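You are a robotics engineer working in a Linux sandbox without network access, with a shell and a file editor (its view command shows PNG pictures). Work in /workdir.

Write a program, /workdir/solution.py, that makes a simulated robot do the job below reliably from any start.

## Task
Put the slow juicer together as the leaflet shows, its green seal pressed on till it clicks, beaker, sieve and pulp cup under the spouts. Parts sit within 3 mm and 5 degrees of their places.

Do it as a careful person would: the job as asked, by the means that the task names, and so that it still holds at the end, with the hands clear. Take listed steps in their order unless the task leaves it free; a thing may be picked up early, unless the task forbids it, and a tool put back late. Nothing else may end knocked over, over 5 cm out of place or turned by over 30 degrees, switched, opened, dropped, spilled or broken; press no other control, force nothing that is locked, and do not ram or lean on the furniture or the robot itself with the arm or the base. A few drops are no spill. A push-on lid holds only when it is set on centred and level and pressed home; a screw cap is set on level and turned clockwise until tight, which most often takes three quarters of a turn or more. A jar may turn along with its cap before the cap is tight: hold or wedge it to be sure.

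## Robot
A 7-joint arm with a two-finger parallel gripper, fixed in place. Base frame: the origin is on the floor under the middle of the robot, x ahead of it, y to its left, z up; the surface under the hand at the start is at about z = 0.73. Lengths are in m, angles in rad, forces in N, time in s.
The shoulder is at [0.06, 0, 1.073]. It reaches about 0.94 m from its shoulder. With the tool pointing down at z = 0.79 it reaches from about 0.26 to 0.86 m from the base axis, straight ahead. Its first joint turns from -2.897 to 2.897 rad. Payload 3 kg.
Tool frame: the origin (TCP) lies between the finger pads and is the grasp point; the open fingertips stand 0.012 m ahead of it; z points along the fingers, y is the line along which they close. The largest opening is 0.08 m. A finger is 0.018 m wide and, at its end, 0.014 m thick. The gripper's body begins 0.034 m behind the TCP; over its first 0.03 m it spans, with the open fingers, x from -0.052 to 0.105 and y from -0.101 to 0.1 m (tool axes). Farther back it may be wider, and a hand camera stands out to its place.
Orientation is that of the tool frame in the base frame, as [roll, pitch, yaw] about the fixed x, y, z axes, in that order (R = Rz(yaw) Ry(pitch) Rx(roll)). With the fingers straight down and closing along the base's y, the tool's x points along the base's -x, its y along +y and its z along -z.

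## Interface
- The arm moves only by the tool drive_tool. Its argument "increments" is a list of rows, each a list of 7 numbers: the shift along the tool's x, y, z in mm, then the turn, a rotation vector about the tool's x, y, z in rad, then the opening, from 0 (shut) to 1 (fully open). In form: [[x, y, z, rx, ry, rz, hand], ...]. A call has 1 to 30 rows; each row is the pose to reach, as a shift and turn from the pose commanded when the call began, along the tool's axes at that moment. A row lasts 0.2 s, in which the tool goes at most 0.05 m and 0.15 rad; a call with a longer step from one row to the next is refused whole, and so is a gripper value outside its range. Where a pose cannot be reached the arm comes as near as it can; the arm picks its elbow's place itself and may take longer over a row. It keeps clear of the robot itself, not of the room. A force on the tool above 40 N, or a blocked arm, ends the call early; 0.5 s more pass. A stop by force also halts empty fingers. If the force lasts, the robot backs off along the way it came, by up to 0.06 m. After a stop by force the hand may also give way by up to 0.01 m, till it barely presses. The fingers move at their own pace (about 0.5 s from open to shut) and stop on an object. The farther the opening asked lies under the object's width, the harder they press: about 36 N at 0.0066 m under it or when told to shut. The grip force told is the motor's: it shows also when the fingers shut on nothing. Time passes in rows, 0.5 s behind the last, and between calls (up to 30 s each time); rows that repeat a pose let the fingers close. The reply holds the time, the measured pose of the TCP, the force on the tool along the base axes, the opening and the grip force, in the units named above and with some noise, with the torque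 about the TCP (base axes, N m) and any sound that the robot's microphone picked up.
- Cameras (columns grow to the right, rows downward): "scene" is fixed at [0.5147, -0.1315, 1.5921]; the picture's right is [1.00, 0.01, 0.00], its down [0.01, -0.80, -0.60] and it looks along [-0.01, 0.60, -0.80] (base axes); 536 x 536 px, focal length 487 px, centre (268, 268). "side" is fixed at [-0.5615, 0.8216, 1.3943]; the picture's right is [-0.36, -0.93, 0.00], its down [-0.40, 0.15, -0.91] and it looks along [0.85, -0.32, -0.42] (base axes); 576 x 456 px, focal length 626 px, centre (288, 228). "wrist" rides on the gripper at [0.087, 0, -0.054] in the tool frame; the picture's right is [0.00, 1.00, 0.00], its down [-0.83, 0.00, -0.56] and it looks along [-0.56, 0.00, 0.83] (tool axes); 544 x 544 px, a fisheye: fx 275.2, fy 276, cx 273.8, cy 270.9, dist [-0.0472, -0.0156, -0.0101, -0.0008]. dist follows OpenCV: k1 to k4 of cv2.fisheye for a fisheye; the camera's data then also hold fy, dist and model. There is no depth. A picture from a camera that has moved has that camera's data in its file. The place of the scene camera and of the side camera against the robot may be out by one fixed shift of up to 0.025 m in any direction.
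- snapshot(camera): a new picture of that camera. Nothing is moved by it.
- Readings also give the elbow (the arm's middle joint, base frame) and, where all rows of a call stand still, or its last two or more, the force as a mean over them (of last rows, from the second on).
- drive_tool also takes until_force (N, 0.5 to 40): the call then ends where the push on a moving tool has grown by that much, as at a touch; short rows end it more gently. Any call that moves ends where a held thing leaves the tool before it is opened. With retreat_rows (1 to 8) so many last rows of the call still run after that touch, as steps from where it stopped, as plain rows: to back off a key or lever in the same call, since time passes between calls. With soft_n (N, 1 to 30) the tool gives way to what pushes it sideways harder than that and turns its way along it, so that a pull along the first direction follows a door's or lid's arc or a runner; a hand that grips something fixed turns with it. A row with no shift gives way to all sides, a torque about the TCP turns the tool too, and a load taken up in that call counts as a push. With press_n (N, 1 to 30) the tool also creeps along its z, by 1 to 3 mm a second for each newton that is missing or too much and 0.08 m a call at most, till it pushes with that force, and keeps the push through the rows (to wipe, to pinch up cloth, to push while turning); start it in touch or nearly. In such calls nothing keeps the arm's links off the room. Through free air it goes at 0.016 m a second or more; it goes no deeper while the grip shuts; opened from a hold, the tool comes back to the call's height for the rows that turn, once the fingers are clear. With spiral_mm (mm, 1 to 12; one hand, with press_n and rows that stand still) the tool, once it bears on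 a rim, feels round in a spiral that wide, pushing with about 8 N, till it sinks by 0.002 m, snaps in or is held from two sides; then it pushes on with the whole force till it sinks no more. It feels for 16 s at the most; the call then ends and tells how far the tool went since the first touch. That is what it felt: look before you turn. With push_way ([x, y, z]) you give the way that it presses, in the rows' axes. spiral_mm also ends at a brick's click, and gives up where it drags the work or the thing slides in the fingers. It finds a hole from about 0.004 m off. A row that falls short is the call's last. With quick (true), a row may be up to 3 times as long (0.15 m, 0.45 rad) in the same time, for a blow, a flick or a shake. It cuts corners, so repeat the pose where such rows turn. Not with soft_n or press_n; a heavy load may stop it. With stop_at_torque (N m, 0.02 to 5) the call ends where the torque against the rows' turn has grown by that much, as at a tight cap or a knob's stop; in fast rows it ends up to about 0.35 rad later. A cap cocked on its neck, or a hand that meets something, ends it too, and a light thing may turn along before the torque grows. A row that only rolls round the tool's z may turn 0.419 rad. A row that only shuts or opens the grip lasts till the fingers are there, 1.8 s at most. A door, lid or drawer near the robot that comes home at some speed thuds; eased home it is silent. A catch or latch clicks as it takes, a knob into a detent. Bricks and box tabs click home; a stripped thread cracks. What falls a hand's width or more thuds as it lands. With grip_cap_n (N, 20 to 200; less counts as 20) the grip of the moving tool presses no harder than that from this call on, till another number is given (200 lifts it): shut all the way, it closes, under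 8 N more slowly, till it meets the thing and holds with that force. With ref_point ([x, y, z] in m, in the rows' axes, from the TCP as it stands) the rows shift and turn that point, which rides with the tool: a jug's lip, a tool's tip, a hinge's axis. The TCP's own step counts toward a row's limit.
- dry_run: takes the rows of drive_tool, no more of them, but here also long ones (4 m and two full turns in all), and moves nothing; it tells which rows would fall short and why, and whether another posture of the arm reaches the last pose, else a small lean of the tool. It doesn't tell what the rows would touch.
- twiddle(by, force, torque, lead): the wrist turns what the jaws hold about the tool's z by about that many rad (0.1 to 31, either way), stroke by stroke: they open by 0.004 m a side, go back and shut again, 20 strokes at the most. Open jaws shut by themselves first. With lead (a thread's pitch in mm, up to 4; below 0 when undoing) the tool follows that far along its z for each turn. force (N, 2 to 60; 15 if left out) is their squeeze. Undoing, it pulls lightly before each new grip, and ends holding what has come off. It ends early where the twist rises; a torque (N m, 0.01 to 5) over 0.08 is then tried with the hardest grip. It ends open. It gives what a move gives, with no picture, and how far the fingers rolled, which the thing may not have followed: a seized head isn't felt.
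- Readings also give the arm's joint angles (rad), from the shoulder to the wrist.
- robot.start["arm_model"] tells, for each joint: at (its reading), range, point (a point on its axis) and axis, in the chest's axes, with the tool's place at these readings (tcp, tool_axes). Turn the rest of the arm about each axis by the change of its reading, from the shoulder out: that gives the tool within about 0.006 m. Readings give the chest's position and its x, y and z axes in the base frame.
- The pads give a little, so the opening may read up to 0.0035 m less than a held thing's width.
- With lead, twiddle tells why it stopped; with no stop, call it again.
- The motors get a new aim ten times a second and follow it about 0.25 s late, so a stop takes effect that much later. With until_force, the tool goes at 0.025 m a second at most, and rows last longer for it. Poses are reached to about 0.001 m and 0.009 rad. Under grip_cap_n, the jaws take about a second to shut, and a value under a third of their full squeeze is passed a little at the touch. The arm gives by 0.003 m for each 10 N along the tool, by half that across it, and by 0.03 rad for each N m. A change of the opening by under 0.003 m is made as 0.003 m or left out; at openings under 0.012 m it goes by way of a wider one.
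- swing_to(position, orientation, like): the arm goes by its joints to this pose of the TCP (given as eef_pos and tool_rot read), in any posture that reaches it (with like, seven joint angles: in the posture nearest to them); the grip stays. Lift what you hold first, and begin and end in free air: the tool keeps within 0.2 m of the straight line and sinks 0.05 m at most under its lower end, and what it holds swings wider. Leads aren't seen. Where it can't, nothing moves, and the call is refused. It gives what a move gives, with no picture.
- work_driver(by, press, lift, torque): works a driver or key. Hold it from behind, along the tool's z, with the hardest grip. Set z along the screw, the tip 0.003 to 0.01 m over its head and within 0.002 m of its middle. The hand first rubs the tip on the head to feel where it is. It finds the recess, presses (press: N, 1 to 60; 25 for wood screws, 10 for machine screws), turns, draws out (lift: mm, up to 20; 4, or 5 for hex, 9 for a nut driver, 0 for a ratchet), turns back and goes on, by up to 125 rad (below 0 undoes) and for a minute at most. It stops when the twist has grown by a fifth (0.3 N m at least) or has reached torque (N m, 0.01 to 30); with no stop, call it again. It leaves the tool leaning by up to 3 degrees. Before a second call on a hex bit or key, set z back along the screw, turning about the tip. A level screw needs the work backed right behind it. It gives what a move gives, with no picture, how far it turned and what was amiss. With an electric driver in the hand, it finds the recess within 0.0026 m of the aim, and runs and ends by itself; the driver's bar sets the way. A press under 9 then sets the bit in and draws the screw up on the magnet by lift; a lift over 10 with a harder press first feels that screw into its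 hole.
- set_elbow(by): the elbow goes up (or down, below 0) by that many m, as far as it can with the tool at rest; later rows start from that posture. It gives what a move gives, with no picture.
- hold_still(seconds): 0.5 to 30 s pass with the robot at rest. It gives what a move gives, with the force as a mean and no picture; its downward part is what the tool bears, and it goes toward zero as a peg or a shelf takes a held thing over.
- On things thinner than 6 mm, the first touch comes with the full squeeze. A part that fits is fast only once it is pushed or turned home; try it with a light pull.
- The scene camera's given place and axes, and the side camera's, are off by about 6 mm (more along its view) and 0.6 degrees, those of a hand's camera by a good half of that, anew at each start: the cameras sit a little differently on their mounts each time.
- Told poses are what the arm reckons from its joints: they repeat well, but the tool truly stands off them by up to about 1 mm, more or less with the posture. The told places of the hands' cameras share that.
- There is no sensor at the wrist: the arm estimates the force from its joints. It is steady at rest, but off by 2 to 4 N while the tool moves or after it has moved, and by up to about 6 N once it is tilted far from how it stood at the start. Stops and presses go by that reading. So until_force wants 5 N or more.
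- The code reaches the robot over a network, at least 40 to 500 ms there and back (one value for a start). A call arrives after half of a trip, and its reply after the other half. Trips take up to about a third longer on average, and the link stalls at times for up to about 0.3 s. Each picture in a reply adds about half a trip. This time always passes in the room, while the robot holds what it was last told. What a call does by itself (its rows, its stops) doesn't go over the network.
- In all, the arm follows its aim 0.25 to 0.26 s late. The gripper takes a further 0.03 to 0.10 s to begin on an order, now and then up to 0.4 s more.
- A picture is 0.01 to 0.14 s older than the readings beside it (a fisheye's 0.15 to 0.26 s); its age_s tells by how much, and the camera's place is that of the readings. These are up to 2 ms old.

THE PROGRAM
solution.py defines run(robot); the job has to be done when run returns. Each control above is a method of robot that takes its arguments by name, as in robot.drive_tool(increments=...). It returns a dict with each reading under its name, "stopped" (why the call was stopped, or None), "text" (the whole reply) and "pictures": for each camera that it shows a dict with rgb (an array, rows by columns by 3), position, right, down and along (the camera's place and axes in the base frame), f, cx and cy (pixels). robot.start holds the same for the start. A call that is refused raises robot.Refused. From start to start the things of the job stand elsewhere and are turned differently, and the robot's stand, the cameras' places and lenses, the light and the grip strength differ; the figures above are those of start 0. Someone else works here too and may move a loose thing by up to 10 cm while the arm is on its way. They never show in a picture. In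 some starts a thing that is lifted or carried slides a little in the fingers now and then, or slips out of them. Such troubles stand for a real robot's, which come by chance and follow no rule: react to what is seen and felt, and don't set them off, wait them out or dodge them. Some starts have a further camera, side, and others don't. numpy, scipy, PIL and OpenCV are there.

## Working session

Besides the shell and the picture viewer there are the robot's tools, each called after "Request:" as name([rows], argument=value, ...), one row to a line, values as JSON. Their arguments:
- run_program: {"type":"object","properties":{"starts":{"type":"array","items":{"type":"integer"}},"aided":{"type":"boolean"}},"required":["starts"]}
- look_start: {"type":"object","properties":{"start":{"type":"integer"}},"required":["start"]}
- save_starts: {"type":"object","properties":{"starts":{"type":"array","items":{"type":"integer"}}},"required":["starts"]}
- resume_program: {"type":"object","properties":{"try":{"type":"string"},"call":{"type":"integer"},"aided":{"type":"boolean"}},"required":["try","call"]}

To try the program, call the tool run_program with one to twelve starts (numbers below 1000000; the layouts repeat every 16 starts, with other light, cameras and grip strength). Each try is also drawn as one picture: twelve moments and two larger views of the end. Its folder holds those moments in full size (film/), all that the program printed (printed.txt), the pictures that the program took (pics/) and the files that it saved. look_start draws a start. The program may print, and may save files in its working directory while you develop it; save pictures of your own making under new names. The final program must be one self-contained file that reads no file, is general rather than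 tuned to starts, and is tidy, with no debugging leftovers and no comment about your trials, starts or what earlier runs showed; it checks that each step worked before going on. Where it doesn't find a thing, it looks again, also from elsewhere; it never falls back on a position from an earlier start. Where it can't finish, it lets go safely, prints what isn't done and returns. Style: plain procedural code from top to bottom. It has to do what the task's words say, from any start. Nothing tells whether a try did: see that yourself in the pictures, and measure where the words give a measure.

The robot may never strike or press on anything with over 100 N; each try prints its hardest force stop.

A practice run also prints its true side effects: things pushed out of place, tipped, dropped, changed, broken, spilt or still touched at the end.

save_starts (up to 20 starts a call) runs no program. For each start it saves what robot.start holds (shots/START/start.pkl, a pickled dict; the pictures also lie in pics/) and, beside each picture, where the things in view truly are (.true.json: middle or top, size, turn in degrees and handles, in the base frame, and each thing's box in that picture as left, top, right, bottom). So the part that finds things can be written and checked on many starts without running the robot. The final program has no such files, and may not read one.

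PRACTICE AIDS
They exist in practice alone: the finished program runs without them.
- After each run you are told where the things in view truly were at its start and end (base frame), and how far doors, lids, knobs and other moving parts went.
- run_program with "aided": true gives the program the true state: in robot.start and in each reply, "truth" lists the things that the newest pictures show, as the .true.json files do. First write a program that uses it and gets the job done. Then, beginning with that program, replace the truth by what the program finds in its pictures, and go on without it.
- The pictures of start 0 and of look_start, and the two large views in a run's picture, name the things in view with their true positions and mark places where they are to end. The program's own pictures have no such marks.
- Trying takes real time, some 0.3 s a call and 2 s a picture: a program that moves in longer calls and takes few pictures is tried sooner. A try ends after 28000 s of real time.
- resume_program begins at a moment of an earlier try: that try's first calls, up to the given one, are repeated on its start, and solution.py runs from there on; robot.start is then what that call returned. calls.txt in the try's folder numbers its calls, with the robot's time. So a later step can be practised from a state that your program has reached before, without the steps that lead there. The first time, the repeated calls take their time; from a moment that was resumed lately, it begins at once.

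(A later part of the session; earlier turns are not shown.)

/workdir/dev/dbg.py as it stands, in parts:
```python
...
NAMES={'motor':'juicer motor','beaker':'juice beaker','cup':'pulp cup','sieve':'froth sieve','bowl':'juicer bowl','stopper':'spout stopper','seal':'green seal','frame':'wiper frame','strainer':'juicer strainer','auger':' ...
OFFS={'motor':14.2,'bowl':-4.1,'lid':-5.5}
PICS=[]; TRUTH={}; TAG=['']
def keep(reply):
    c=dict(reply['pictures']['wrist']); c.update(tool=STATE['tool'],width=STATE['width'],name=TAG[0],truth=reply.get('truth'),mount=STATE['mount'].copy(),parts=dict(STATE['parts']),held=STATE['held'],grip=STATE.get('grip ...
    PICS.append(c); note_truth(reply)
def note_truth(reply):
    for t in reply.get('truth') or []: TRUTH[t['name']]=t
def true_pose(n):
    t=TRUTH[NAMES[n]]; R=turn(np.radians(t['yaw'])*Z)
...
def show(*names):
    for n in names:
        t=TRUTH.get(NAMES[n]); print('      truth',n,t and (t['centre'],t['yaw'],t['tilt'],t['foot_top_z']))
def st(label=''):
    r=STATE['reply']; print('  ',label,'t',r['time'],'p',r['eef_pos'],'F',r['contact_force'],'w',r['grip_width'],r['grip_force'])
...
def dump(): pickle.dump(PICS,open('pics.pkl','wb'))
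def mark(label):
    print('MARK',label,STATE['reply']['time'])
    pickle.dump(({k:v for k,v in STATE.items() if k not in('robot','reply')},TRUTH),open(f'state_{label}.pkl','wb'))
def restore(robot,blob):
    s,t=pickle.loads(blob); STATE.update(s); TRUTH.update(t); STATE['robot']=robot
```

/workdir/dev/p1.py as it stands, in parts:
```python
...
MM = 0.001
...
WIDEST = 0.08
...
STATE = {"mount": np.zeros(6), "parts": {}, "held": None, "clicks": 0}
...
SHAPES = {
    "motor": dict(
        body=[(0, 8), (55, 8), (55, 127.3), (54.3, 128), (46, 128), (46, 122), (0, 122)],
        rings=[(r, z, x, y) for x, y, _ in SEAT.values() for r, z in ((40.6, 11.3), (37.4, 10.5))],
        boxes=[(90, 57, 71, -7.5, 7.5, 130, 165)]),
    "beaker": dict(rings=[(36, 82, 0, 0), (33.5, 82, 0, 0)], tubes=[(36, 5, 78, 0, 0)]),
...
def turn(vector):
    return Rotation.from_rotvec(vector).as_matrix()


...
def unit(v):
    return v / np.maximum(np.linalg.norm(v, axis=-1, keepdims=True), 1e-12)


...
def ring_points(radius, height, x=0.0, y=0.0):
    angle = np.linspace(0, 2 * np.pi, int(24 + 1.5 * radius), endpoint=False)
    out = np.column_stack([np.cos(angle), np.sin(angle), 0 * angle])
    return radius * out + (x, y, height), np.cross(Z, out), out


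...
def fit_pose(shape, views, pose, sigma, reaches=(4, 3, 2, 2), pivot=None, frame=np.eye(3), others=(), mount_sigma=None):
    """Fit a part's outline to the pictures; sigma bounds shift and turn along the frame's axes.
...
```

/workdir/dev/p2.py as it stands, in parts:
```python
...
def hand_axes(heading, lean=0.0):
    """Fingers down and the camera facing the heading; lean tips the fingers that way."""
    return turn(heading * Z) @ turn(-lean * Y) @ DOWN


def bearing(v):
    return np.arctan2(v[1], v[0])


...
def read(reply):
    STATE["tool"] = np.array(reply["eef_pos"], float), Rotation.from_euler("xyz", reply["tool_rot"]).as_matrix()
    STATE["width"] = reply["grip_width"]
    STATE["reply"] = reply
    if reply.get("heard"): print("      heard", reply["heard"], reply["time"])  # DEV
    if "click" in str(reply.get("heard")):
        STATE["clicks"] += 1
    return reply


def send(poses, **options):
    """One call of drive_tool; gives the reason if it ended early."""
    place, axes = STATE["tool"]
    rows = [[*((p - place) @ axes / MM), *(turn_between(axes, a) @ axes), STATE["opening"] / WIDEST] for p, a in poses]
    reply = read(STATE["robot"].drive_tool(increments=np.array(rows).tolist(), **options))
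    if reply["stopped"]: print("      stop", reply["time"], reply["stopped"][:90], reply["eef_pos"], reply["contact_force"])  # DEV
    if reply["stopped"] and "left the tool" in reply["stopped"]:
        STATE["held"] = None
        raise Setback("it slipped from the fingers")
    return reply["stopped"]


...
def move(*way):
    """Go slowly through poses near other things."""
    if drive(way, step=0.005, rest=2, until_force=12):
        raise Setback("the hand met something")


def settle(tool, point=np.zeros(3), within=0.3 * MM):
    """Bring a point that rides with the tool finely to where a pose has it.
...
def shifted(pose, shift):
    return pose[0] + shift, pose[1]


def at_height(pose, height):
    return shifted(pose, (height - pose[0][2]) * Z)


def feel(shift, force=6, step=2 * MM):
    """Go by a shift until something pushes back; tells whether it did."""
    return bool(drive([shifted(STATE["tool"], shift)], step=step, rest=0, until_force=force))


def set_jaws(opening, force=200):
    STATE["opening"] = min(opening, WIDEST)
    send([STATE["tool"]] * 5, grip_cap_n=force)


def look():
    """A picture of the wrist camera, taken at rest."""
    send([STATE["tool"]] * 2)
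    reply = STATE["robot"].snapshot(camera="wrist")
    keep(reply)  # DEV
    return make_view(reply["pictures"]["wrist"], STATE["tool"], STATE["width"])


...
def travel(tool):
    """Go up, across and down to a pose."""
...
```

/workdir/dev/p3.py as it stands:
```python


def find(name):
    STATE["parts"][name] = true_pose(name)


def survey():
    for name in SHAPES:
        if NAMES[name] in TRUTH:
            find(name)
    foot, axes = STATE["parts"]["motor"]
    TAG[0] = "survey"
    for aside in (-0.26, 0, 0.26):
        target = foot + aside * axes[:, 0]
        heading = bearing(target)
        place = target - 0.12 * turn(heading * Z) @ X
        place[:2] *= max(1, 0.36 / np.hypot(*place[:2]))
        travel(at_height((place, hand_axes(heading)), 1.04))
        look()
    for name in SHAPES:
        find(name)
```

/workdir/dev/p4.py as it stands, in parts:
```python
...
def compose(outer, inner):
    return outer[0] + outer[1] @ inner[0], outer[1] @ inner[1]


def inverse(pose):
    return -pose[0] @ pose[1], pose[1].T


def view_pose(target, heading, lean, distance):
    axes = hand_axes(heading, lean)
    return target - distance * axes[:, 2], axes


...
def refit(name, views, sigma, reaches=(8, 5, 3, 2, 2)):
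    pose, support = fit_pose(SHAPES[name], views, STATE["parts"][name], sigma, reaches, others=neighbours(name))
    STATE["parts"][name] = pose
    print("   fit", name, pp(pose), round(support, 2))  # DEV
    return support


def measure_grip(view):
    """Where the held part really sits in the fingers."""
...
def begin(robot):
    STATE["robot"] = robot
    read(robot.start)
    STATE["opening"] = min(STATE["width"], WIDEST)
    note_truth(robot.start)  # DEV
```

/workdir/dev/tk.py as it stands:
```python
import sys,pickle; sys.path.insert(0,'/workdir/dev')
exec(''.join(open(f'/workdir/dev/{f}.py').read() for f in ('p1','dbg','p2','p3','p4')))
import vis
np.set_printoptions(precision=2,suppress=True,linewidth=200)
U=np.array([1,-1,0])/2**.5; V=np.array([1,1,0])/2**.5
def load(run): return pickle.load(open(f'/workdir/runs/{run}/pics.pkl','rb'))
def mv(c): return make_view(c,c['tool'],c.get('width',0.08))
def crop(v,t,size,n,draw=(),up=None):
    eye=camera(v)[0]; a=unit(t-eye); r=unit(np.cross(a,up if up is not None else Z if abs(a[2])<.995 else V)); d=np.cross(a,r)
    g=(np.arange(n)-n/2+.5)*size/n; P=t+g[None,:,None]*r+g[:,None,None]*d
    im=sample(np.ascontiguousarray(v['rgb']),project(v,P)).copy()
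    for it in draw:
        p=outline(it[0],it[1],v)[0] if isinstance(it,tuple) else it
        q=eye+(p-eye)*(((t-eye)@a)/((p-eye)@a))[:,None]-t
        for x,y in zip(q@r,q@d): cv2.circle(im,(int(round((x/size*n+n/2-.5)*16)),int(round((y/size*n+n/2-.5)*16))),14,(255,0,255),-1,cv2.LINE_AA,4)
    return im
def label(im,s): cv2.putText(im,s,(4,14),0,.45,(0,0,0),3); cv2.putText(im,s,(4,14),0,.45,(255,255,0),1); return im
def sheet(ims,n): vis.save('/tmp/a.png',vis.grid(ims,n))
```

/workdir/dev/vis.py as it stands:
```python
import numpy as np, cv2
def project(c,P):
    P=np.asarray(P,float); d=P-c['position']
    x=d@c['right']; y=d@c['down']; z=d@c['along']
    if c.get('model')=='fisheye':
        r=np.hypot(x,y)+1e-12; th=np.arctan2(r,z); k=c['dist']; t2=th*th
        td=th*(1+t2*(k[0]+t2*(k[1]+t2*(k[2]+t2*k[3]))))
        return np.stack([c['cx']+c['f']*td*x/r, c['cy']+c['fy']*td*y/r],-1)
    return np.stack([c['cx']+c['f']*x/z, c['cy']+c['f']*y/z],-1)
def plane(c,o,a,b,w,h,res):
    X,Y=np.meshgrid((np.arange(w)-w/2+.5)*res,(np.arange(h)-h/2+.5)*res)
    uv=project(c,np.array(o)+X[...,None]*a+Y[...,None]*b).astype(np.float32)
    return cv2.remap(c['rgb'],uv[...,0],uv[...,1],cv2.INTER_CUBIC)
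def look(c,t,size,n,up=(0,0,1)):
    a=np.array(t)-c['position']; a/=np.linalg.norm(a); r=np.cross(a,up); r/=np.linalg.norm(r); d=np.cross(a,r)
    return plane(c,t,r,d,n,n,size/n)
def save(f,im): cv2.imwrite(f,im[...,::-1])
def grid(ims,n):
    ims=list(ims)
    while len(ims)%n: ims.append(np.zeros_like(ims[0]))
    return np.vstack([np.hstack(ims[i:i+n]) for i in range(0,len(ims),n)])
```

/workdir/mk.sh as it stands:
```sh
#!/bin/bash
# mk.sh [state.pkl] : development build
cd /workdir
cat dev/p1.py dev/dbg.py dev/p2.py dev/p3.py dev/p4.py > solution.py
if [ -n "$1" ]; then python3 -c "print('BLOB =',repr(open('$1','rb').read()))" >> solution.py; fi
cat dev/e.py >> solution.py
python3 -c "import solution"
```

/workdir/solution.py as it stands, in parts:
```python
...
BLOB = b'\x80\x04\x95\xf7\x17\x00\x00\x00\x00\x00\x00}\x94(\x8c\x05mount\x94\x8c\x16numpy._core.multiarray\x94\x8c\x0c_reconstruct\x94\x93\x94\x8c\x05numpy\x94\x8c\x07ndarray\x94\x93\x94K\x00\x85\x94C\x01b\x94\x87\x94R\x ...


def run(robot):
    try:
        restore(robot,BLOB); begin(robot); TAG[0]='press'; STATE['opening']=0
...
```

Request:
resume_program(try="020_start13", call=260, aided=true)

```text
start 13: the program ran to its end; ended at 505 s after 32 calls; force stops 0; side effects: sj auger is still touched; picture: runs/022_start13/film.png
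truly, at the start (base frame, m): juicer motor middle [0.427, 0.357, 0.812], turned -45.0 degrees; juicer bowl middle [0.147, 0.486, 0.774], turned -45.0 degrees; wiper frame middle [0.207, 0.606, 0.762], turned -45.0 degrees; juicer strainer middle [0.322, 0.54, 0.765], turned -45.0 degrees; auger middle [0.581, 0.021, 0.771], turned -45.0 degrees; chute lid middle [0.5, 0.123, 0.781], turned -45.0 degrees; fruit pusher middle [0.713, 0.153, 0.773], turned -172.0 degrees; spout stopper middle [0.181, 0.346, 0.745], turned 173.0 degrees; juice beaker middle [0.568, 0.224, 0.775], turned -45.0 degrees; pulp cup middle [0.646, 0.093, 0.775], turned -147.0 degrees; froth sieve middle [0.67, 0.27, 0.747], turned 41.0 degrees; green seal middle [0.346, 0.717, 0.734], turned 33.0 degrees; left draining tray middle [0.224, 0.532, 0.736], turned -45.0 degrees; right draining tray middle [0.603, 0.153, 0.736], turned -45.0 degrees; juicer leaflet middle [0.761, 0.651, 1.033], turned -46.0 degrees
truly, at the end (base frame, m): juicer motor middle [0.427, 0.357, 0.812], turned -45.0 degrees; juicer bowl middle [0.44, 0.368, 0.892], turned -44.0 degrees; wiper frame middle [0.207, 0.606, 0.762], turned -45.0 degrees; juicer strainer middle [0.322, 0.54, 0.765], turned -45.0 degrees; auger middle [0.438, 0.365, 0.979], turned -42.0 degrees; chute lid middle [0.5, 0.123, 0.781], turned -45.0 degrees; fruit pusher middle [0.714, 0.154, 0.773], turned -171.0 degrees; spout stopper middle [0.181, 0.346, 0.745], turned 173.0 degrees; juice beaker middle [0.337, 0.382, 0.779], turned -85.0 degrees; pulp cup middle [0.456, 0.266, 0.779], turned -105.0 degrees; froth sieve middle [0.337, 0.382, 0.817], turned -5.0 degrees; green seal middle [0.437, 0.365, 0.868], turned 31.0 degrees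; right draining tray middle [0.603, 0.153, 0.736], turned -45.0 degrees; left draining tray middle [0.224, 0.532, 0.736], turned -45.0 degrees; juicer leaflet middle [0.761, 0.651, 1.033], turned -46.0 degrees
      stop 442.5 stopped in row 7: the force on the tool changed by as much as was asked; the commanded pos [0.4393, 0.3937, 0.9502] [1.0, -0.2, 0.0]
   touch at [ 1.574  29.1123 20.642 ] t 442.5 p [0.4393, 0.3937, 0.9502] F [1.0, -0.2, 0.0] w 0.0425 30.8
      truth seal ([0.437, 0.365, 0.869], 31.0, 6, [0.862, 0.876])
   [ 2.0938 29.5934 20.0429] t 445.2 p [0.4396, 0.3942, 0.9496] F [-1.0, 0.2, 11.0] w 0.0425 29.7
      truth seal ([0.437, 0.365, 0.869], 30.0, 7, [0.861, 0.876])
      stop 466.7 stopped in row 9: the force on the tool changed by as much as was asked; the commanded pos [0.7132, 0.1538, 0.8124] [1.1, 0.8, -0.5]
   fit auger [580.4368  19.8986 733.9433] tilt [0. 0.] yaw -45.0 0.51
      truth auger ([0.581, 0.02, 0.771], -45.0, 0, [0.734, 0.809])
      settle [-0.46 -0.   -0.06] [-3. -3.  4.]
      settle [-0.46  0.2  -0.26] [0. 0. 0.]
      settle [ 0.64 -0.    0.04] [0. 0. 0.]
      settle [ 0.14 -0.4   0.14] [0. 0. 0.]
      settle [ 0.14  0.1  -0.06] [0. 0. 0.]
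   gripped t 497.4 p [0.5803, 0.0198, 0.8069] F [1.3, 0.4, -2.4] w 0.0195 31.4
[-0.1666 -0.2885 72.9561]
   grip auger [-0.0154 -0.936  74.5367] [ 0.4768  0.1754 -0.    ] 0.64
      truth auger ([0.438, 0.365, 0.979], -42.0, 0, [0.942, 1.017])
    t 504.3 p [0.4375, 0.3646, 1.0161] F [1.2, 0.2, -1.4] w 0.0195 31.0
MARK auger 504.3
```

```bash
cd /workdir; cat > dev/e.py <<'E'


def run(robot):
    try:
        restore(robot,BLOB); begin(robot); TAG[0]='press'; STATE['opening']=0
        pt=np.array([0,-.8,74.2])*MM; axes=hand_axes(np.radians(45))
        B=STATE['parts']['bowl']
        h=lambda: ((STATE['tool'][0]+STATE['tool'][1]@pt-B[0])@axes*1000*(1,1,-1)).round(1)
        goal=B[0]+axes@(0,6.5*MM,0)+.027*Z
        move((goal-axes@pt+.02*Z,axes))
        settle((goal-axes@pt,axes),pt)
        feel(-.02*Z,6); st('touch at %s'%h()); look(); show('seal','auger')
        for i in range(10):
            r=send([shifted(STATE['tool'],-.002*Z)]*3); print(h(),STATE['reply']['contact_force'],STATE['reply']['torque'])
            if r or STATE['clicks'] or STATE['reply']['contact_force'][2]>33: break
        look(); show('seal','auger')
        move(shifted(STATE['tool'],.07*Z)); look(); show('seal')
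    finally:
        dump()
E
./mk.sh runs/022_start13/state_auger.pkl; tail -2 runs/022_start13/calls.txt
```

```text
291 504.3 s drive_tool
292 504.5 s snapshot
```

Request:
resume_program(try="022_start13", call=291, aided=true)

```text
start 13: the program ran to its end; ended at 531 s after 19 calls; force stops 0; side effects: sj auger is still touched; picture: runs/023_start13/film.png
truly, at the start (base frame, m): juicer motor middle [0.427, 0.357, 0.812], turned -45.0 degrees; juicer bowl middle [0.147, 0.486, 0.774], turned -45.0 degrees; wiper frame middle [0.207, 0.606, 0.762], turned -45.0 degrees; juicer strainer middle [0.322, 0.54, 0.765], turned -45.0 degrees; auger middle [0.581, 0.021, 0.771], turned -45.0 degrees; chute lid middle [0.5, 0.123, 0.781], turned -45.0 degrees; fruit pusher middle [0.713, 0.153, 0.773], turned -172.0 degrees; spout stopper middle [0.181, 0.346, 0.745], turned 173.0 degrees; juice beaker middle [0.568, 0.224, 0.775], turned -45.0 degrees; pulp cup middle [0.646, 0.093, 0.775], turned -147.0 degrees; froth sieve middle [0.67, 0.27, 0.747], turned 41.0 degrees; green seal middle [0.346, 0.717, 0.734], turned 33.0 degrees; left draining tray middle [0.224, 0.532, 0.736], turned -45.0 degrees; right draining tray middle [0.603, 0.153, 0.736], turned -45.0 degrees; juicer leaflet middle [0.761, 0.651, 1.033], turned -46.0 degrees
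truly, at the end (base frame, m): juicer motor middle [0.428, 0.357, 0.812], turned -45.0 degrees; juicer bowl middle [0.44, 0.368, 0.892], turned -44.0 degrees; wiper frame middle [0.207, 0.606, 0.762], turned -45.0 degrees; juicer strainer middle [0.322, 0.54, 0.765], turned -45.0 degrees; auger middle [0.434, 0.37, 0.963], turned -32.0 degrees; chute lid middle [0.5, 0.123, 0.781], turned -45.0 degrees; fruit pusher middle [0.714, 0.154, 0.773], turned -171.0 degrees; spout stopper middle [0.181, 0.346, 0.745], turned 173.0 degrees; juice beaker middle [0.337, 0.382, 0.779], turned -85.0 degrees; pulp cup middle [0.456, 0.266, 0.779], turned -105.0 degrees; froth sieve middle [0.337, 0.382, 0.817], turned -5.0 degrees; green seal middle [0.437, 0.365, 0.868], turned 30.0 degrees; left draining tray middle [0.224, 0.532, 0.736], turned -45.0 degrees; right draining tray middle [0.603, 0.153, 0.736], turned -45.0 degrees; juicer leaflet middle [0.761, 0.651, 1.033], turned -46.0 degrees
      settle [ 0.02 -0.2  -0.35] [ 3. -0. -0.]
      stop 511.4 stopped in row 7: the force on the tool changed by as much as was asked; the commanded pos [0.4334, 0.37, 0.9472] [1.5, -0.5, 2.7]
   touch at [-0.2  5.9 21.4] t 511.4 p [0.4334, 0.37, 0.9472] F [1.5, -0.5, 2.7] w 0.0192 30.4
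      truth seal ([0.437, 0.365, 0.868], 31.0, 0, [0.864, 0.873])
      truth auger ([0.433, 0.37, 0.91], -35.0, 1, [0.872, 0.948])
[-0.4  5.9 20.8] [0.7, -0.8, 4.0] [-0.25, 0.22, -0.05]
[-0.8  6.4 20.8] [2.4, 0.4, 6.6] [-0.28, 0.28, -0.04]
[-0.9  6.6 20.7] [2.3, 0.1, 8.6] [-0.31, 0.26, -0.06]
[-1.5  7.  20.6] [1.2, 0.9, 12.7] [-0.26, 0.34, -0.04]
[-2.4  6.8 20.5] [0.9, 1.0, 16.4] [-0.28, 0.34, -0.05]
[-3.5  6.6 20.4] [-0.1, -0.2, 20.8] [-0.17, 0.19, -0.02]
[-4.2  6.6 20.1] [0.3, 0.8, 24.4] [-0.18, 0.22, -0.01]
[-4.2  6.8 19.2] [1.6, 0.1, 25.4] [-0.19, 0.2, 0.01]
[-4.3  6.6 18.7] [-2.1, -3.2, 35.5] [-0.29, 0.15, 0.04]
      truth seal ([0.437, 0.365, 0.868], 31.0, 0, [0.864, 0.873])
      truth auger ([0.435, 0.371, 0.909], -32.0, 4, [0.869, 0.948])
SHORT [0.4337 0.3703 0.9984] [0.4344 0.3723 1.0142]
      truth seal ([0.437, 0.365, 0.868], 30.0, 0, [0.864, 0.873])
```

```bash
cd /workdir; ls runs/002_start13 runs/003_start14 runs/004_start14; sed -n '/^def run/,$p' runs/002_start13/solution.py | head -30; sed -n '/^def run/,$p' runs/003_start14/solution.py | head -30; ls runs/002_start13/pics runs/003_start14/pics | grep png | tr '\n' ' '; ls /tmp/*.png
```

```text
runs/002_start13:
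pics

runs/003_start14:
calls.txt
film
film.png
pics
printed.txt
solution.py

runs/004_start14:
calls.txt
film
film.png
leaf.pkl
pics
printed.txt
solution.py
def run(robot):
    init(robot)
    T = {t['name']: t for t in robot.start['truth']} if isinstance(robot.start['truth'], list) else robot.start['truth']
    print(robot.start['truth'])
    m = np.array(T['juicer motor']['centre']); u = np.array([1, -1, 0]) / 2 ** .5; v = np.array([1, 1, 0]) / 2 ** .5
    R0 = rz(np.pi / 4) @ DOWN
    r = go(robot, [(m + [0, 0, 0.3], R0)])
    print(r['text'], list(r.keys()), list(r['pictures']))
    r = robot.snapshot(camera='wrist'); print(r['text'], list(r.keys()))
    r = go(robot, [(m + [0, 0, 0.3] + 0.1*v, R0)])
    r = robot.snapshot(camera='wrist')
000_scene.png 000_side.png 000_wrist.png 000_scene.png 000_side.png 000_wrist.png 002_wrist.png 004_wrist.png /tmp/a.png
/tmp/b.png
/tmp/sc0.png
/tmp/sc1.png
/tmp/sc2.png
/tmp/sc3.pngsed: can't read runs/002_start13/solution.py: No such file or directory
```

```bash
cd /workdir; sed -n '/^def run/,$p' runs/004_start14/solution.py | head -40; python3 - <<'E'
import pickle
L=pickle.load(open('/workdir/runs/004_start14/leaf.pkl','rb'))
print(type(L),len(L))
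L=L if isinstance(L,list) else L[0]
for c in L: print({k:v for k,v in c.items() if k in('position','along','name','t')})
E
```

```text
def run(robot):
    init(robot)
    T = {t['name']: t for t in robot.start['truth']}
    m = np.array(T['juicer motor']['centre']); u = np.array([1, -1, 0]) / 2 ** .5; v = np.array([1, 1, 0]) / 2 ** .5; z=np.array([0,0,1.])
    R0 = rz(np.pi / 4) @ DOWN
    r = go(robot, [(m + [0, 0, 0.3], R0)])
    c = np.array([0.765,0.588,1.033]) - 0.015*v
    a=np.radians(30); n=-v*np.cos(a)+z*np.sin(a); up=v*np.sin(a)+z*np.cos(a)
    pics=[]
    for j,row in enumerate([0.075,-0.015,-0.1]):
        for col in [-0.15,-0.05,0.05,0.15][::(1 if j%2==0 else -1)]:
            t=c+up*row+u*col
            p,R=cam_pose(t+n*0.145,t,-z)
            r=go(robot,[(p,R)],settle=2)
            print(row,col,p,r['eef_pos'],r['stopped'])
            pics.append(robot.snapshot(camera='wrist')['pictures']['wrist'])
    pickle.dump(pics,open('leaf.pkl','wb'))
<class 'list'> 12
{'position': array([0.5474, 0.5514, 1.1695]), 'along': array([ 0.5823,  0.5852, -0.5643])}
{'position': array([0.618 , 0.4803, 1.1694]), 'along': array([ 0.5826,  0.5852, -0.564 ])}
{'position': array([0.6397, 0.4559, 1.1676]), 'along': array([ 0.5852,  0.5855, -0.5611])}
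{'position': array([0.6474, 0.4463, 1.1682]), 'along': array([ 0.5856,  0.5862, -0.5599])}
{'position': array([0.612 , 0.4103, 1.0934]), 'along': array([ 0.5861,  0.5863, -0.5593])}
{'position': array([0.541 , 0.481 , 1.0933]), 'along': array([ 0.5862,  0.5859, -0.5596])}
{'position': array([0.4702, 0.5514, 1.0927]), 'along': array([ 0.5862,  0.5859, -0.5595])}
{'position': array([0.3995, 0.6222, 1.0921]), 'along': array([ 0.586 ,  0.5858, -0.5598])}
{'position': array([0.3657, 0.5885, 1.0225]), 'along': array([ 0.5863,  0.5864, -0.559 ])}
{'position': array([0.4369, 0.5177, 1.0218]), 'along': array([ 0.586 ,  0.5863, -0.5594])}
{'position': array([0.5074, 0.4469, 1.0223]), 'along': array([ 0.5862,  0.586 , -0.5595])}
{'position': array([0.5782, 0.3765, 1.0224]), 'along': array([ 0.5858,  0.5862, -0.5597])}
```

```bash
cd /workdir; cat > /tmp/c.py <<'E'
import sys; sys.path.insert(0,'/workdir/dev')
from meas import *
L=pickle.load(open('/workdir/runs/004_start14/leaf.pkl','rb'))
ims=[]
for i in (7,6):
    c=L[i]; ims.append(look(c,c['position']+c['along']*.145,.13,750))
save('/tmp/a.png',grid(ims,2))
E
python3 /tmp/c.py
```

```text
(no output)
```

View /tmp/a.png

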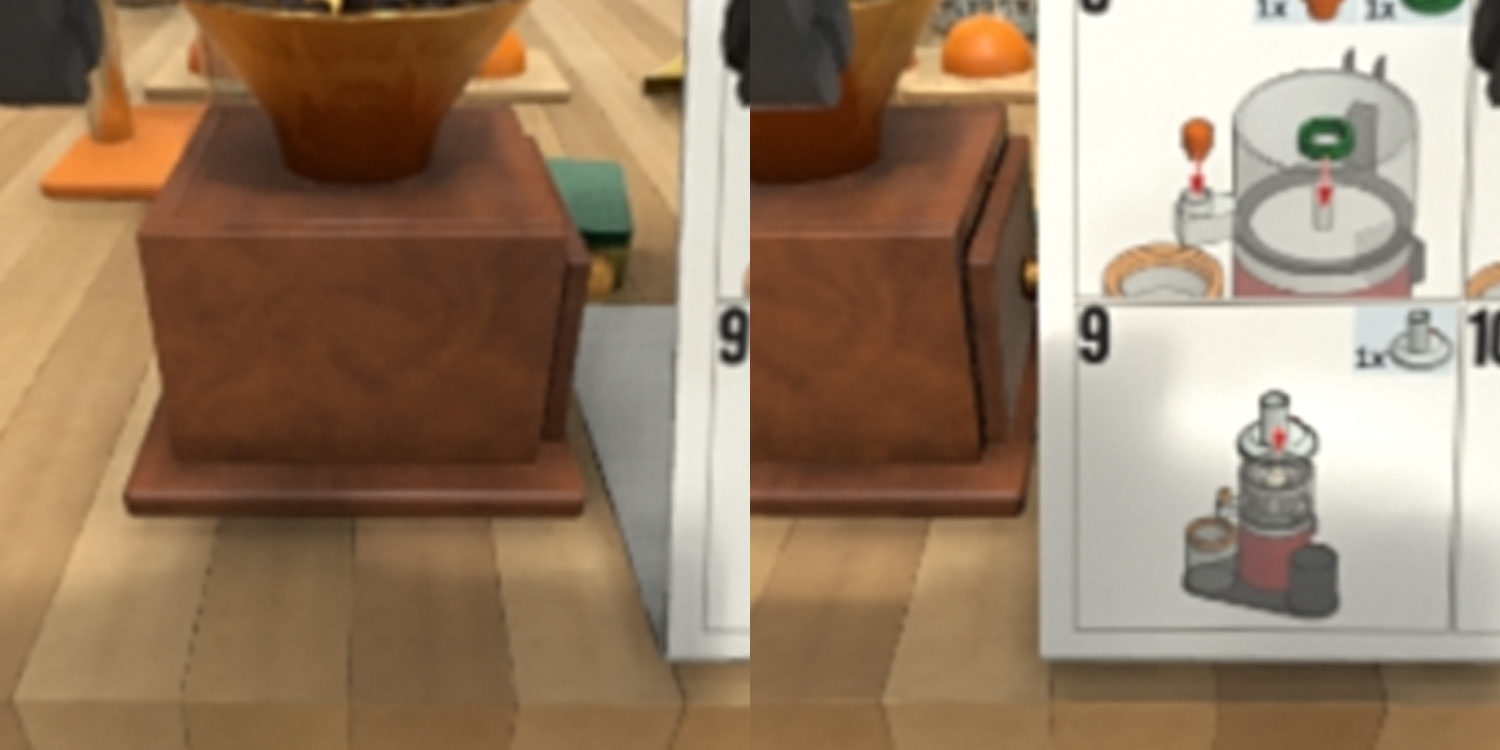

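```bash
cd /workdir; cat > dev/e.py <<'E'


def run(robot):
    try:
        restore(robot,BLOB); begin(robot); TAG[0]='auger'; views=[]; STATE['opening']=WIDEST
        B=STATE['parts']['bowl']; S=STATE['parts']['strainer']
        for hd,lean,d in ((45,0,.12),(135,-25,.12),(45,-30,.10)):
            travel(view_pose(S[0]+.04*Z,np.radians(hd),np.radians(lean),d)); look()
        for hd in (135,45):
            travel(view_pose(STATE['parts']['auger'][0]+.075*Z,np.radians(hd),0,.04)); views.append(look())
        refit('auger',views,(.005,.005,.0003,0,0,0))
        STATE['opening']=.04
        settle((STATE['parts']['auger'][0]+.073*Z,hand_axes(np.radians(45)))); set_jaws(0,200); st('gripped')
        STATE["held"], STATE["grip"] = 'auger', compose(inverse(STATE["tool"]), STATE["parts"].pop('auger')); print(STATE['grip'][0]*1000)
        pt=np.array([0,-.8,74.2])*MM; axes=hand_axes(np.radians(45))
        h=lambda: ((STATE['tool'][0]+STATE['tool'][1]@pt-B[0])@axes*1000*(1,1,-1)).round(1)
        travel((B[0]+.165*Z,axes))
        for off in (5,11,0):
            goal=B[0]+axes@(0,off*MM,0)+.028*Z
            move((goal-axes@pt+.01*Z,axes)); settle((goal-axes@pt,axes),pt)
            feel(-.025*Z,6); st('touch at %s'%h()); look(); show('auger')
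            move(at_height(STATE['tool'],.96))
    finally:
        dump()
E
sed -i 's/^        print("      settle".*$//' dev/p2.py; sed -i 's/print("      stop", reply\["time"\], reply\["stopped"\]\[:90\]/print("      stop", reply["time"], reply["stopped"][8:60]/' dev/p2.py
./mk.sh runs/016_start13/state_over_seal.pkl
```

```text
(no output)
```

Request:
resume_program(try="016_start13", call=207, aided=true)

```text
start 13: the program ran to its end; ended at 454 s after 58 calls; force stops 0; side effects: sj auger is still touched; picture: runs/024_start13/film.png
truly, at the start (base frame, m): juicer motor middle [0.427, 0.357, 0.812], turned -45.0 degrees; juicer bowl middle [0.147, 0.486, 0.774], turned -45.0 degrees; wiper frame middle [0.207, 0.606, 0.762], turned -45.0 degrees; juicer strainer middle [0.322, 0.54, 0.765], turned -45.0 degrees; auger middle [0.581, 0.021, 0.771], turned -45.0 degrees; chute lid middle [0.5, 0.123, 0.781], turned -45.0 degrees; fruit pusher middle [0.713, 0.153, 0.773], turned -172.0 degrees; spout stopper middle [0.181, 0.346, 0.745], turned 173.0 degrees; juice beaker middle [0.568, 0.224, 0.775], turned -45.0 degrees; pulp cup middle [0.646, 0.093, 0.775], turned -147.0 degrees; froth sieve middle [0.67, 0.27, 0.747], turned 41.0 degrees; green seal middle [0.346, 0.717, 0.734], turned 33.0 degrees; left draining tray middle [0.224, 0.532, 0.736], turned -45.0 degrees; right draining tray middle [0.603, 0.153, 0.736], turned -45.0 degrees; juicer leaflet middle [0.761, 0.651, 1.033], turned -46.0 degrees
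truly, at the end (base frame, m): juicer motor middle [0.427, 0.357, 0.812], turned -45.0 degrees; juicer bowl middle [0.441, 0.368, 0.892], turned -44.0 degrees; wiper frame middle [0.207, 0.606, 0.762], turned -45.0 degrees; juicer strainer middle [0.322, 0.54, 0.765], turned -45.0 degrees; auger middle [0.438, 0.366, 0.924], turned -45.0 degrees; chute lid middle [0.5, 0.123, 0.781], turned -45.0 degrees; fruit pusher middle [0.713, 0.153, 0.773], turned -172.0 degrees; spout stopper middle [0.181, 0.346, 0.745], turned 173.0 degrees; juice beaker middle [0.337, 0.382, 0.779], turned -85.0 degrees; pulp cup middle [0.456, 0.266, 0.779], turned -105.0 degrees; froth sieve middle [0.337, 0.382, 0.817], turned -5.0 degrees; green seal middle [0.346, 0.717, 0.734], turned 33.0 degrees; right draining tray middle [0.603, 0.153, 0.736], turned -45.0 degrees; left draining tray middle [0.224, 0.532, 0.736], turned -45.0 degrees; juicer leaflet middle [0.761, 0.651, 1.033], turned -46.0 degrees
truly, parts that move: coffee mill drawer slides from 0 (shut) to 70 (open) mm: -0 at the start, -0 to -0 on the way, -0 at the end
   fit auger [580.1737  19.8206 734.0087] tilt [0. 0.] yaw -45.0 0.51
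   gripped t 396.6 p [0.5799, 0.02, 0.8071] F [0.5, -0.4, -0.4] w 0.0195 31.3
[ 0.5922 -0.437  73.0883]
      stop 417.6 in row 9: the force on the tool changed by as much a [0.4344, 0.3688, 0.9422] [2.8, -2.1, -0.7]
   touch at [-0.2  3.5 16.5] t 417.6 p [0.4344, 0.3688, 0.9422] F [2.8, -2.1, -0.7] w 0.0195 30.7
      truth auger ([0.435, 0.369, 0.907], -45.0, 2, [0.869, 0.946])
      stop 432.0 in row 6: the force on the tool changed by as much a [0.43, 0.3732, 0.9465] [1.8, -1.9, 0.7]
   touch at [ 0.  10.7 20.7] t 432.0 p [0.43, 0.3732, 0.9465] F [1.8, -1.9, 0.7] w 0.0195 31.2
      truth auger ([0.43, 0.373, 0.911], -45.0, 2, [0.873, 0.95])
      stop 450.8 in row 12: the force on the tool changed by as much  [0.4368, 0.3653, 0.9356] [0.3, -0.3, 0.3]
   touch at [0.1 0.5 9.8] t 450.8 p [0.4368, 0.3653, 0.9356] F [0.3, -0.3, 0.3] w 0.0195 31.4
      truth auger ([0.437, 0.366, 0.9], -45.0, 0, [0.862, 0.938])
```

```bash
cd /workdir; cat > /tmp/c.py <<'E'
exec(open('/workdir/dev/tk.py').read())
P=load('024_start13')
STATE['mount']=P[-1]['mount']; S=P[0]['parts']['strainer']
sheet([crop(mv(P[i]),S[0]+.01*Z,.11,500,[np.vstack([ring_points(r,2)[0][::3]*MM+S[0] for r in (12,18,30)])]) for i in (0,1,2)],3)
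E
python3 /tmp/c.py
```

```text
(no output)
```

View /tmp/a.png

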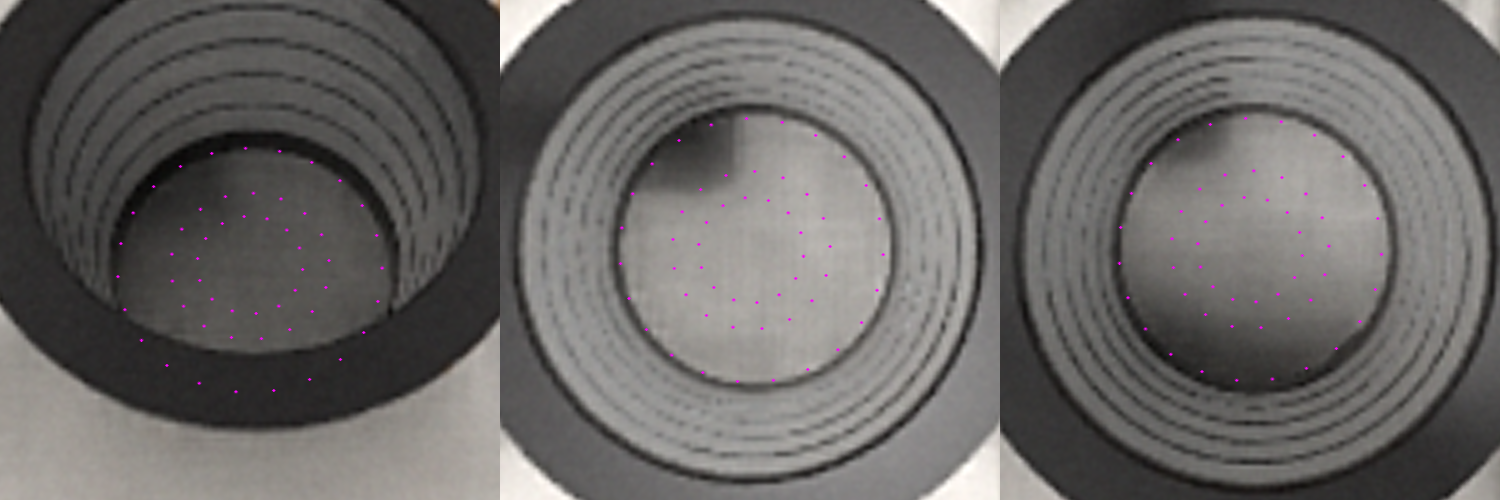

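```bash
cd /workdir; python3 - <<'E'
s=open('dev/dbg.py').read()
s=s.replace("    PICS.append(c); note_truth(reply)","    PICS.append(c); note_truth(reply)\n    if reply.get('heard'): print('      heard in snapshot',reply['heard'])")
open('dev/dbg.py','w').write(s)
E
cat > dev/e.py <<'E'


def run(robot):
    try:
        restore(robot,BLOB); begin(robot); TAG[0]='press'; STATE['opening']=0
        pt=np.array([0,-.8,74.2])*MM; axes=hand_axes(np.radians(45))
        B=STATE['parts']['bowl']
        h=lambda: ((STATE['tool'][0]+STATE['tool'][1]@pt-B[0])@axes*1000*(1,1,-1)).round(1)
        goal=B[0]+axes@(0,6.0*MM,0)+.027*Z
        move((goal-axes@pt+.02*Z,axes))
        settle((goal-axes@pt,axes),pt)
        feel(-.02*Z,6); st('touch at %s'%h()); T=STATE['tool']
        for i in range(14):
            now=STATE['tool']
            r=send([(np.r_[T[0][:2],now[0][2]-.002]+.0002*unit(-T[0]*(1,1,0)),T[1])]*3)
            F=STATE['reply']['contact_force']; print(h(),((STATE['tool'][0]-T[0])*1000).round(1),F,STATE['reply']['torque'],STATE['width'])
            if i%2: look(); show('seal','auger')
            if r or STATE['clicks'] or F[2]>36: break
        look(); show('seal','auger'); print(STATE['reply']['text'])
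        move(shifted(STATE['tool'],.07*Z)); look(); show('seal')
    finally:
        dump()
E
./mk.sh runs/022_start13/state_auger.pkl
```

```text
(no output)
```

Request:
resume_program(try="022_start13", call=291, aided=true)

```text
start 13: the program ran to its end; ended at 548 s after 36 calls; force stops 1, the hardest at 42 N; side effects: sj auger is still touched; picture: runs/025_start13/film.png
truly, at the start (base frame, m): juicer motor middle [0.427, 0.357, 0.812], turned -45.0 degrees; juicer bowl middle [0.147, 0.486, 0.774], turned -45.0 degrees; wiper frame middle [0.207, 0.606, 0.762], turned -45.0 degrees; juicer strainer middle [0.322, 0.54, 0.765], turned -45.0 degrees; auger middle [0.581, 0.021, 0.771], turned -45.0 degrees; chute lid middle [0.5, 0.123, 0.781], turned -45.0 degrees; fruit pusher middle [0.713, 0.153, 0.773], turned -172.0 degrees; spout stopper middle [0.181, 0.346, 0.745], turned 173.0 degrees; juice beaker middle [0.568, 0.224, 0.775], turned -45.0 degrees; pulp cup middle [0.646, 0.093, 0.775], turned -147.0 degrees; froth sieve middle [0.67, 0.27, 0.747], turned 41.0 degrees; green seal middle [0.346, 0.717, 0.734], turned 33.0 degrees; left draining tray middle [0.224, 0.532, 0.736], turned -45.0 degrees; right draining tray middle [0.603, 0.153, 0.736], turned -45.0 degrees; juicer leaflet middle [0.761, 0.651, 1.033], turned -46.0 degrees
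truly, at the end (base frame, m): juicer motor middle [0.428, 0.357, 0.812], turned -45.0 degrees; juicer bowl middle [0.44, 0.368, 0.892], turned -44.0 degrees; wiper frame middle [0.207, 0.606, 0.762], turned -45.0 degrees; juicer strainer middle [0.322, 0.54, 0.765], turned -45.0 degrees; auger middle [0.435, 0.37, 0.978], turned -37.0 degrees; chute lid middle [0.5, 0.123, 0.781], turned -45.0 degrees; fruit pusher middle [0.714, 0.154, 0.773], turned -171.0 degrees; spout stopper middle [0.181, 0.346, 0.745], turned 173.0 degrees; juice beaker middle [0.337, 0.382, 0.779], turned -85.0 degrees; pulp cup middle [0.456, 0.266, 0.779], turned -105.0 degrees; froth sieve middle [0.338, 0.382, 0.817], turned -5.0 degrees; green seal middle [0.437, 0.366, 0.867], turned 31.0 degrees; left draining tray middle [0.224, 0.532, 0.736], turned -45.0 degrees; right draining tray middle [0.603, 0.153, 0.736], turned -45.0 degrees; juicer leaflet middle [0.761, 0.651, 1.033], turned -46.0 degrees
.   5.7 20.8] [ 0.2  0.2 -0.6] [-1.2, -1.4, 5.8] [-0.19, 0.01, 0.08] 0.0192
      truth seal ([0.437, 0.365, 0.868], 31.0, 0, [0.864, 0.873])
      truth auger ([0.435, 0.37, 0.909], -39.0, 0, [0.872, 0.947])
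[-1.2  5.6 20.8] [ 0.5  0.2 -0.6] [-0.7, -0.6, 9.4] [-0.01, -0.08, 0.1] 0.0192
[-1.1  5.5 20.8] [ 0.2  0.5 -0.7] [0.6, 0.8, 13.1] [-0.07, -0.06, 0.13] 0.0192
      truth seal ([0.437, 0.365, 0.868], 31.0, 0, [0.864, 0.873])
      truth auger ([0.435, 0.37, 0.909], -39.0, 0, [0.872, 0.947])
[-1.1  5.8 20.7] [ 0.   0.5 -0.7] [0.2, 1.3, 16.9] [-0.05, 0.04, 0.11] 0.0192
[-0.8  5.9 20.6] [ 0.1  0.7 -0.8] [0.2, 1.9, 20.2] [-0.16, 0.11, 0.06] 0.0192
      truth seal ([0.437, 0.365, 0.868], 31.0, 0, [0.864, 0.873])
      truth auger ([0.435, 0.37, 0.909], -38.0, 1, [0.871, 0.947])
      heard snap 530.4
[-0.3  5.9 19.3] [-0.4  0.4 -2.2] [-2.4, 5.0, 22.4] [-0.36, -0.01, 0.02] 0.0192
[ 0.2  5.4 17.8] [-0.5 -0.2 -3.7] [-0.3, 2.5, 22.7] [-0.29, 0.11, -0.02] 0.0192
      truth seal ([0.437, 0.365, 0.868], 31.0, 0, [0.864, 0.873])
      truth auger ([0.434, 0.369, 0.908], -36.0, 1, [0.87, 0.947])
[ 0.2  5.4 17.8] [-0.5 -0.1 -3.7] [-1.9, 2.5, 27.1] [-0.36, 0.14, -0.02] 0.0192
[ 0.   5.6 17.8] [-0.4 -0.3 -3.6] [-2.7, 0.3, 31.4] [-0.4, 0.14, -0.05] 0.0192
      truth seal ([0.437, 0.365, 0.868], 31.0, 0, [0.864, 0.873])
      truth auger ([0.434, 0.369, 0.909], -36.0, 1, [0.87, 0.947])
[-0.2  5.6 17.8] [-0.3  0.1 -3.7] [-3.0, 0.8, 34.3] [-0.5, 0.16, 0.03] 0.0192
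      stop 539.6 in row 3: the force on the tool passed its limit at  [0.4345, 0.3701, 0.9433] [0.0, -1.1, 1.8]
[-0.8  4.8 17.6] [ 0.7  0.3 -3.9] [0.0, -1.1, 1.8] [-0.27, 0.01, -0.01] 0.0192
      truth seal ([0.437, 0.365, 0.868], 31.0, 0, [0.864, 0.873])
      truth auger ([0.435, 0.37, 0.908], -37.0, 2, [0.87, 0.947])
      truth seal ([0.437, 0.365, 0.868], 31.0, 0, [0.864, 0.873])
      truth auger ([0.436, 0.37, 0.909], -37.0, 2, [0.87, 0.947])
time: 542.2
eef_pos: [0.4344, 0.3703, 0.9433]
tool_rot: [-3.135, -0.004, -2.361]
contact_force: [0.7, -1.5, 0.0]
mean force: [0.7, -1.36, -0.01]
torque: [-0.26, 0.01, 0.0]
grip_width: 0.0192
grip_force: 30.7
joint angles: [0.962, 0.119, -0.182, 2.281, 0.021, 0.749, -0.014]
elbow: [0.1398, 0.088, 1.377]
joints allow a turn about the tool's z of: [2.094, -3.665]
chest position: [-0.0002, -0.0, 1.0729]
chest axes: [[1.0, 0.0, 0.0], [0.0, 1.0, 0.0], [0.0, 0.0, 1.0]]
stops so far: 1, the hardest at 42 N
      truth seal ([0.437, 0.366, 0.867], 31.0, 0, [0.863, 0.872])
```

```bash
cd /workdir; python3 - <<'E'
s=open('dev/dbg.py').read()
s=s.replace("def note_truth(reply):\n","def note_truth(reply):\n    SEEN[:]=[t['name'] for t in reply.get('truth') or []]\n").replace("PICS=[];","PICS=[]; SEEN=[];").replace("t=TRUTH.get(NAMES[n]); print","t=TRUTH.get(NAMES[n]) if NAMES[n] in SEEN else None; print")
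open('dev/dbg.py','w').write(s)
s=open('dev/p2.py').read()
s=s.replace('if "click" in str(reply.get("heard")):','if any(sound in str(reply.get("heard")) for sound in ("snap", "click")):')
open('dev/p2.py','w').write(s)
E
cat > dev/e.py <<'E'


def see_seal(v):
    B=STATE['parts']['bowl']; show('seal'); fits=[]
    for tilt,z,n in ((0,12,1),(10,17,6),(25,18,8)):
        for a in np.arange(n)*2*np.pi/n:
            start=(B[0]+z*MM*Z,turn(np.radians(tilt)*np.array([np.cos(a),np.sin(a),0])))
            fits.append(fit_pose(SHAPES['seal'],[v],start,(.001,.001,.003,.15,.15,0),(4,3,2,2)))
    pose,s=max(fits,key=lambda f:f[1])
    print('   seal',((pose[0]-B[0])*1000).round(1),'tilt',np.degrees(np.arccos(pose[1][2,2])).round(1),'high',np.degrees(bearing(-pose[1][:,2])).round(),round(s,2)); return pose
def run(robot):
    try:
        restore(robot,BLOB); begin(robot); TAG[0]='cocked'; views=[]; STATE['opening']=WIDEST; STATE['parts'].pop('seal')
        for h in (45,135):
            travel(view_pose(STATE['parts']['bowl'][0]+.022*Z,np.radians(h),0,.085)); views.append(look())
        refit('bowl',views,(.002,.002,.0005,0,0,.03)); B=STATE['parts']['bowl']
        high=bearing(-see_seal(views[1])[1][:,2]); views=[]
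        for hd in (135,45):
            travel(view_pose(STATE['parts']['auger'][0]+.075*Z,np.radians(hd),0,.04)); views.append(look())
        refit('auger',views,(.005,.005,.0003,0,0,0))
        STATE['opening']=.04
        settle((STATE['parts']['auger'][0]+.073*Z,hand_axes(np.radians(45)))); set_jaws(0,200); st('gripped')
        STATE["held"], STATE["grip"] = 'auger', compose(inverse(STATE["tool"]), STATE["parts"].pop('auger'))
        axes=hand_axes(high-np.pi/2)
        peek=(B[0]+.165*Z+.025*turn((high-np.pi/2)*Z)@X,axes)
        travel(peek); v=look(); measure_grip(v); see_seal(v); STATE['high']=high
        mark('auger')
        pt=STATE['grip'][0]; d=turn(high*Z)@X
        h=lambda: ((STATE['tool'][0]+STATE['tool'][1]@pt-B[0])@axes*1000*(1,1,-1)).round(1)
        goal=B[0]-.011*d+.038*Z
        move((goal-axes@pt+.05*Z,axes)); settle((goal-axes@pt,axes),pt)
        feel(-.02*Z,8); st('touch at %s'%h())
        move(at_height(STATE['tool'],peek[0][2]),peek); see_seal(look())
    finally:
        dump()
E
./mk.sh runs/016_start13/state_over_seal.pkl
```

```text
(no output)
```

Request:
resume_program(try="009_start13", call=136, aided=true)

```text
start 13: the program ran to its end; ended at 266 s after 37 calls; force stops 2, the hardest at 76 N; side effects: sj auger is still touched; picture: runs/026_start13/film.png
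truly, at the start (base frame, m): juicer motor middle [0.427, 0.357, 0.812], turned -45.0 degrees; juicer bowl middle [0.147, 0.486, 0.774], turned -45.0 degrees; wiper frame middle [0.207, 0.606, 0.762], turned -45.0 degrees; juicer strainer middle [0.322, 0.54, 0.765], turned -45.0 degrees; auger middle [0.581, 0.021, 0.771], turned -45.0 degrees; chute lid middle [0.5, 0.123, 0.781], turned -45.0 degrees; fruit pusher middle [0.713, 0.153, 0.773], turned -172.0 degrees; spout stopper middle [0.181, 0.346, 0.745], turned 173.0 degrees; juice beaker middle [0.568, 0.224, 0.775], turned -45.0 degrees; pulp cup middle [0.646, 0.093, 0.775], turned -147.0 degrees; froth sieve middle [0.67, 0.27, 0.747], turned 41.0 degrees; green seal middle [0.346, 0.717, 0.734], turned 33.0 degrees; left draining tray middle [0.224, 0.532, 0.736], turned -45.0 degrees; right draining tray middle [0.603, 0.153, 0.736], turned -45.0 degrees; juicer leaflet middle [0.761, 0.651, 1.033], turned -46.0 degrees
truly, at the end (base frame, m): juicer motor middle [0.427, 0.357, 0.812], turned -45.0 degrees; juicer bowl middle [0.44, 0.368, 0.892], turned -45.0 degrees; wiper frame middle [0.207, 0.606, 0.762], turned -45.0 degrees; juicer strainer middle [0.322, 0.54, 0.765], turned -45.0 degrees; auger middle [0.411, 0.364, 0.98], turned 95.0 degrees; chute lid middle [0.5, 0.123, 0.781], turned -45.0 degrees; fruit pusher middle [0.713, 0.153, 0.773], turned -172.0 degrees; spout stopper middle [0.181, 0.346, 0.745], turned 173.0 degrees; juice beaker middle [0.338, 0.385, 0.779], turned -65.0 degrees; pulp cup middle [0.456, 0.268, 0.779], turned -91.0 degrees; froth sieve middle [0.339, 0.385, 0.817], turned 21.0 degrees; green seal middle [0.437, 0.368, 0.874], turned 34.0 degrees; left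 draining tray middle [0.224, 0.532, 0.736], turned -45.0 degrees; right draining tray middle [0.603, 0.153, 0.736], turned -45.0 degrees; juicer leaflet middle [0.761, 0.651, 1.033], turned -46.0 degrees
truly, parts that move: coffee mill drawer slides from 0 (shut) to 70 (open) mm: -0 at the start, -0 to -0 on the way, -0 at the end
   fit bowl [436.9215 364.6241 851.6226] tilt [ 0. -0.] yaw -45.0 0.57
      truth seal ([0.437, 0.368, 0.874], 33.0, 26, [0.859, 0.888])
   seal [-0.2  0.3 17.1] tilt 24.6 high -89.0 0.8
   fit auger [580.5023  19.8826 733.949 ] tilt [0. 0.] yaw -45.0 0.54
   gripped t 230.6 p [0.5806, 0.0197, 0.8067] F [2.6, -1.0, 0.5] w 0.0195 30.8
   grip auger [ 0.4721  1.0594 74.5869] [-0.4901  0.1404  0.    ] 0.57
      truth seal ([0.437, 0.368, 0.874], 33.0, 26, [0.859, 0.888])
   seal [-0.   0.5 16.7] tilt 24.8 high -90.0 0.86
MARK auger 240.9
      stop 259.7 in row 7: the force on the tool changed by as much a [0.4368, 0.3771, 0.9581] [0.1, -0.5, -1.5]
   touch at [  0.2 -10.9  31.9] t 259.7 p [0.4368, 0.3771, 0.9581] F [0.1, -0.5, -1.5] w 0.0195 31.2
      truth seal ([0.437, 0.368, 0.874], 34.0, 23, [0.861, 0.887])
   seal [-0.3  0.5 16.1] tilt 19.5 high -97.0 0.87
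```

```bash
cd /workdir; python3 - <<'E'
s=open('dev/e.py').read()
a=s.index('def run(')
s=s[:a]+'''def run(robot):
    try:
        restore(robot,BLOB); begin(robot); TAG[0]='cocked'; STATE['opening']=0; B=STATE['parts']['bowl']; high=STATE['high']
        peek=STATE['tool']; axes=hand_axes(high-np.pi/2)
        pt=STATE['grip'][0]; d=turn(high*Z)@X
        h=lambda: ((STATE['tool'][0]+STATE['tool'][1]@pt-B[0])@axes*1000*(1,1,-1)).round(1)
        goal=B[0]-.012*d+.036*Z
        move((goal-axes@pt+.05*Z,axes)); settle((goal-axes@pt,axes),pt,.6*MM)
        feel(-.02*Z,6); st('touch at %s'%h()); T=STATE['tool']
        for i in range(12):
            now=STATE['tool']
            r=send([(np.r_[(T[0]+d*DRAG*(i+1))[:2],now[0][2]-.0015],T[1])]*3)
            F=STATE['reply']['contact_force']; print(h(),F)
            if r or STATE['clicks'] or F[2]>25: break
        send([shifted(STATE['tool'],.012*Z)]*3)
        move(at_height(STATE['tool'],peek[0][2]),peek); see_seal(look())
    finally:
        dump()
DRAG=.0004
'''
open('dev/e.py','w').write(s)
E
./mk.sh runs/026_start13/state_auger.pkl; grep -n " 240.9 s" runs/026_start13/calls.txt
```

```text
159:159 240.9 s drive_tool
```

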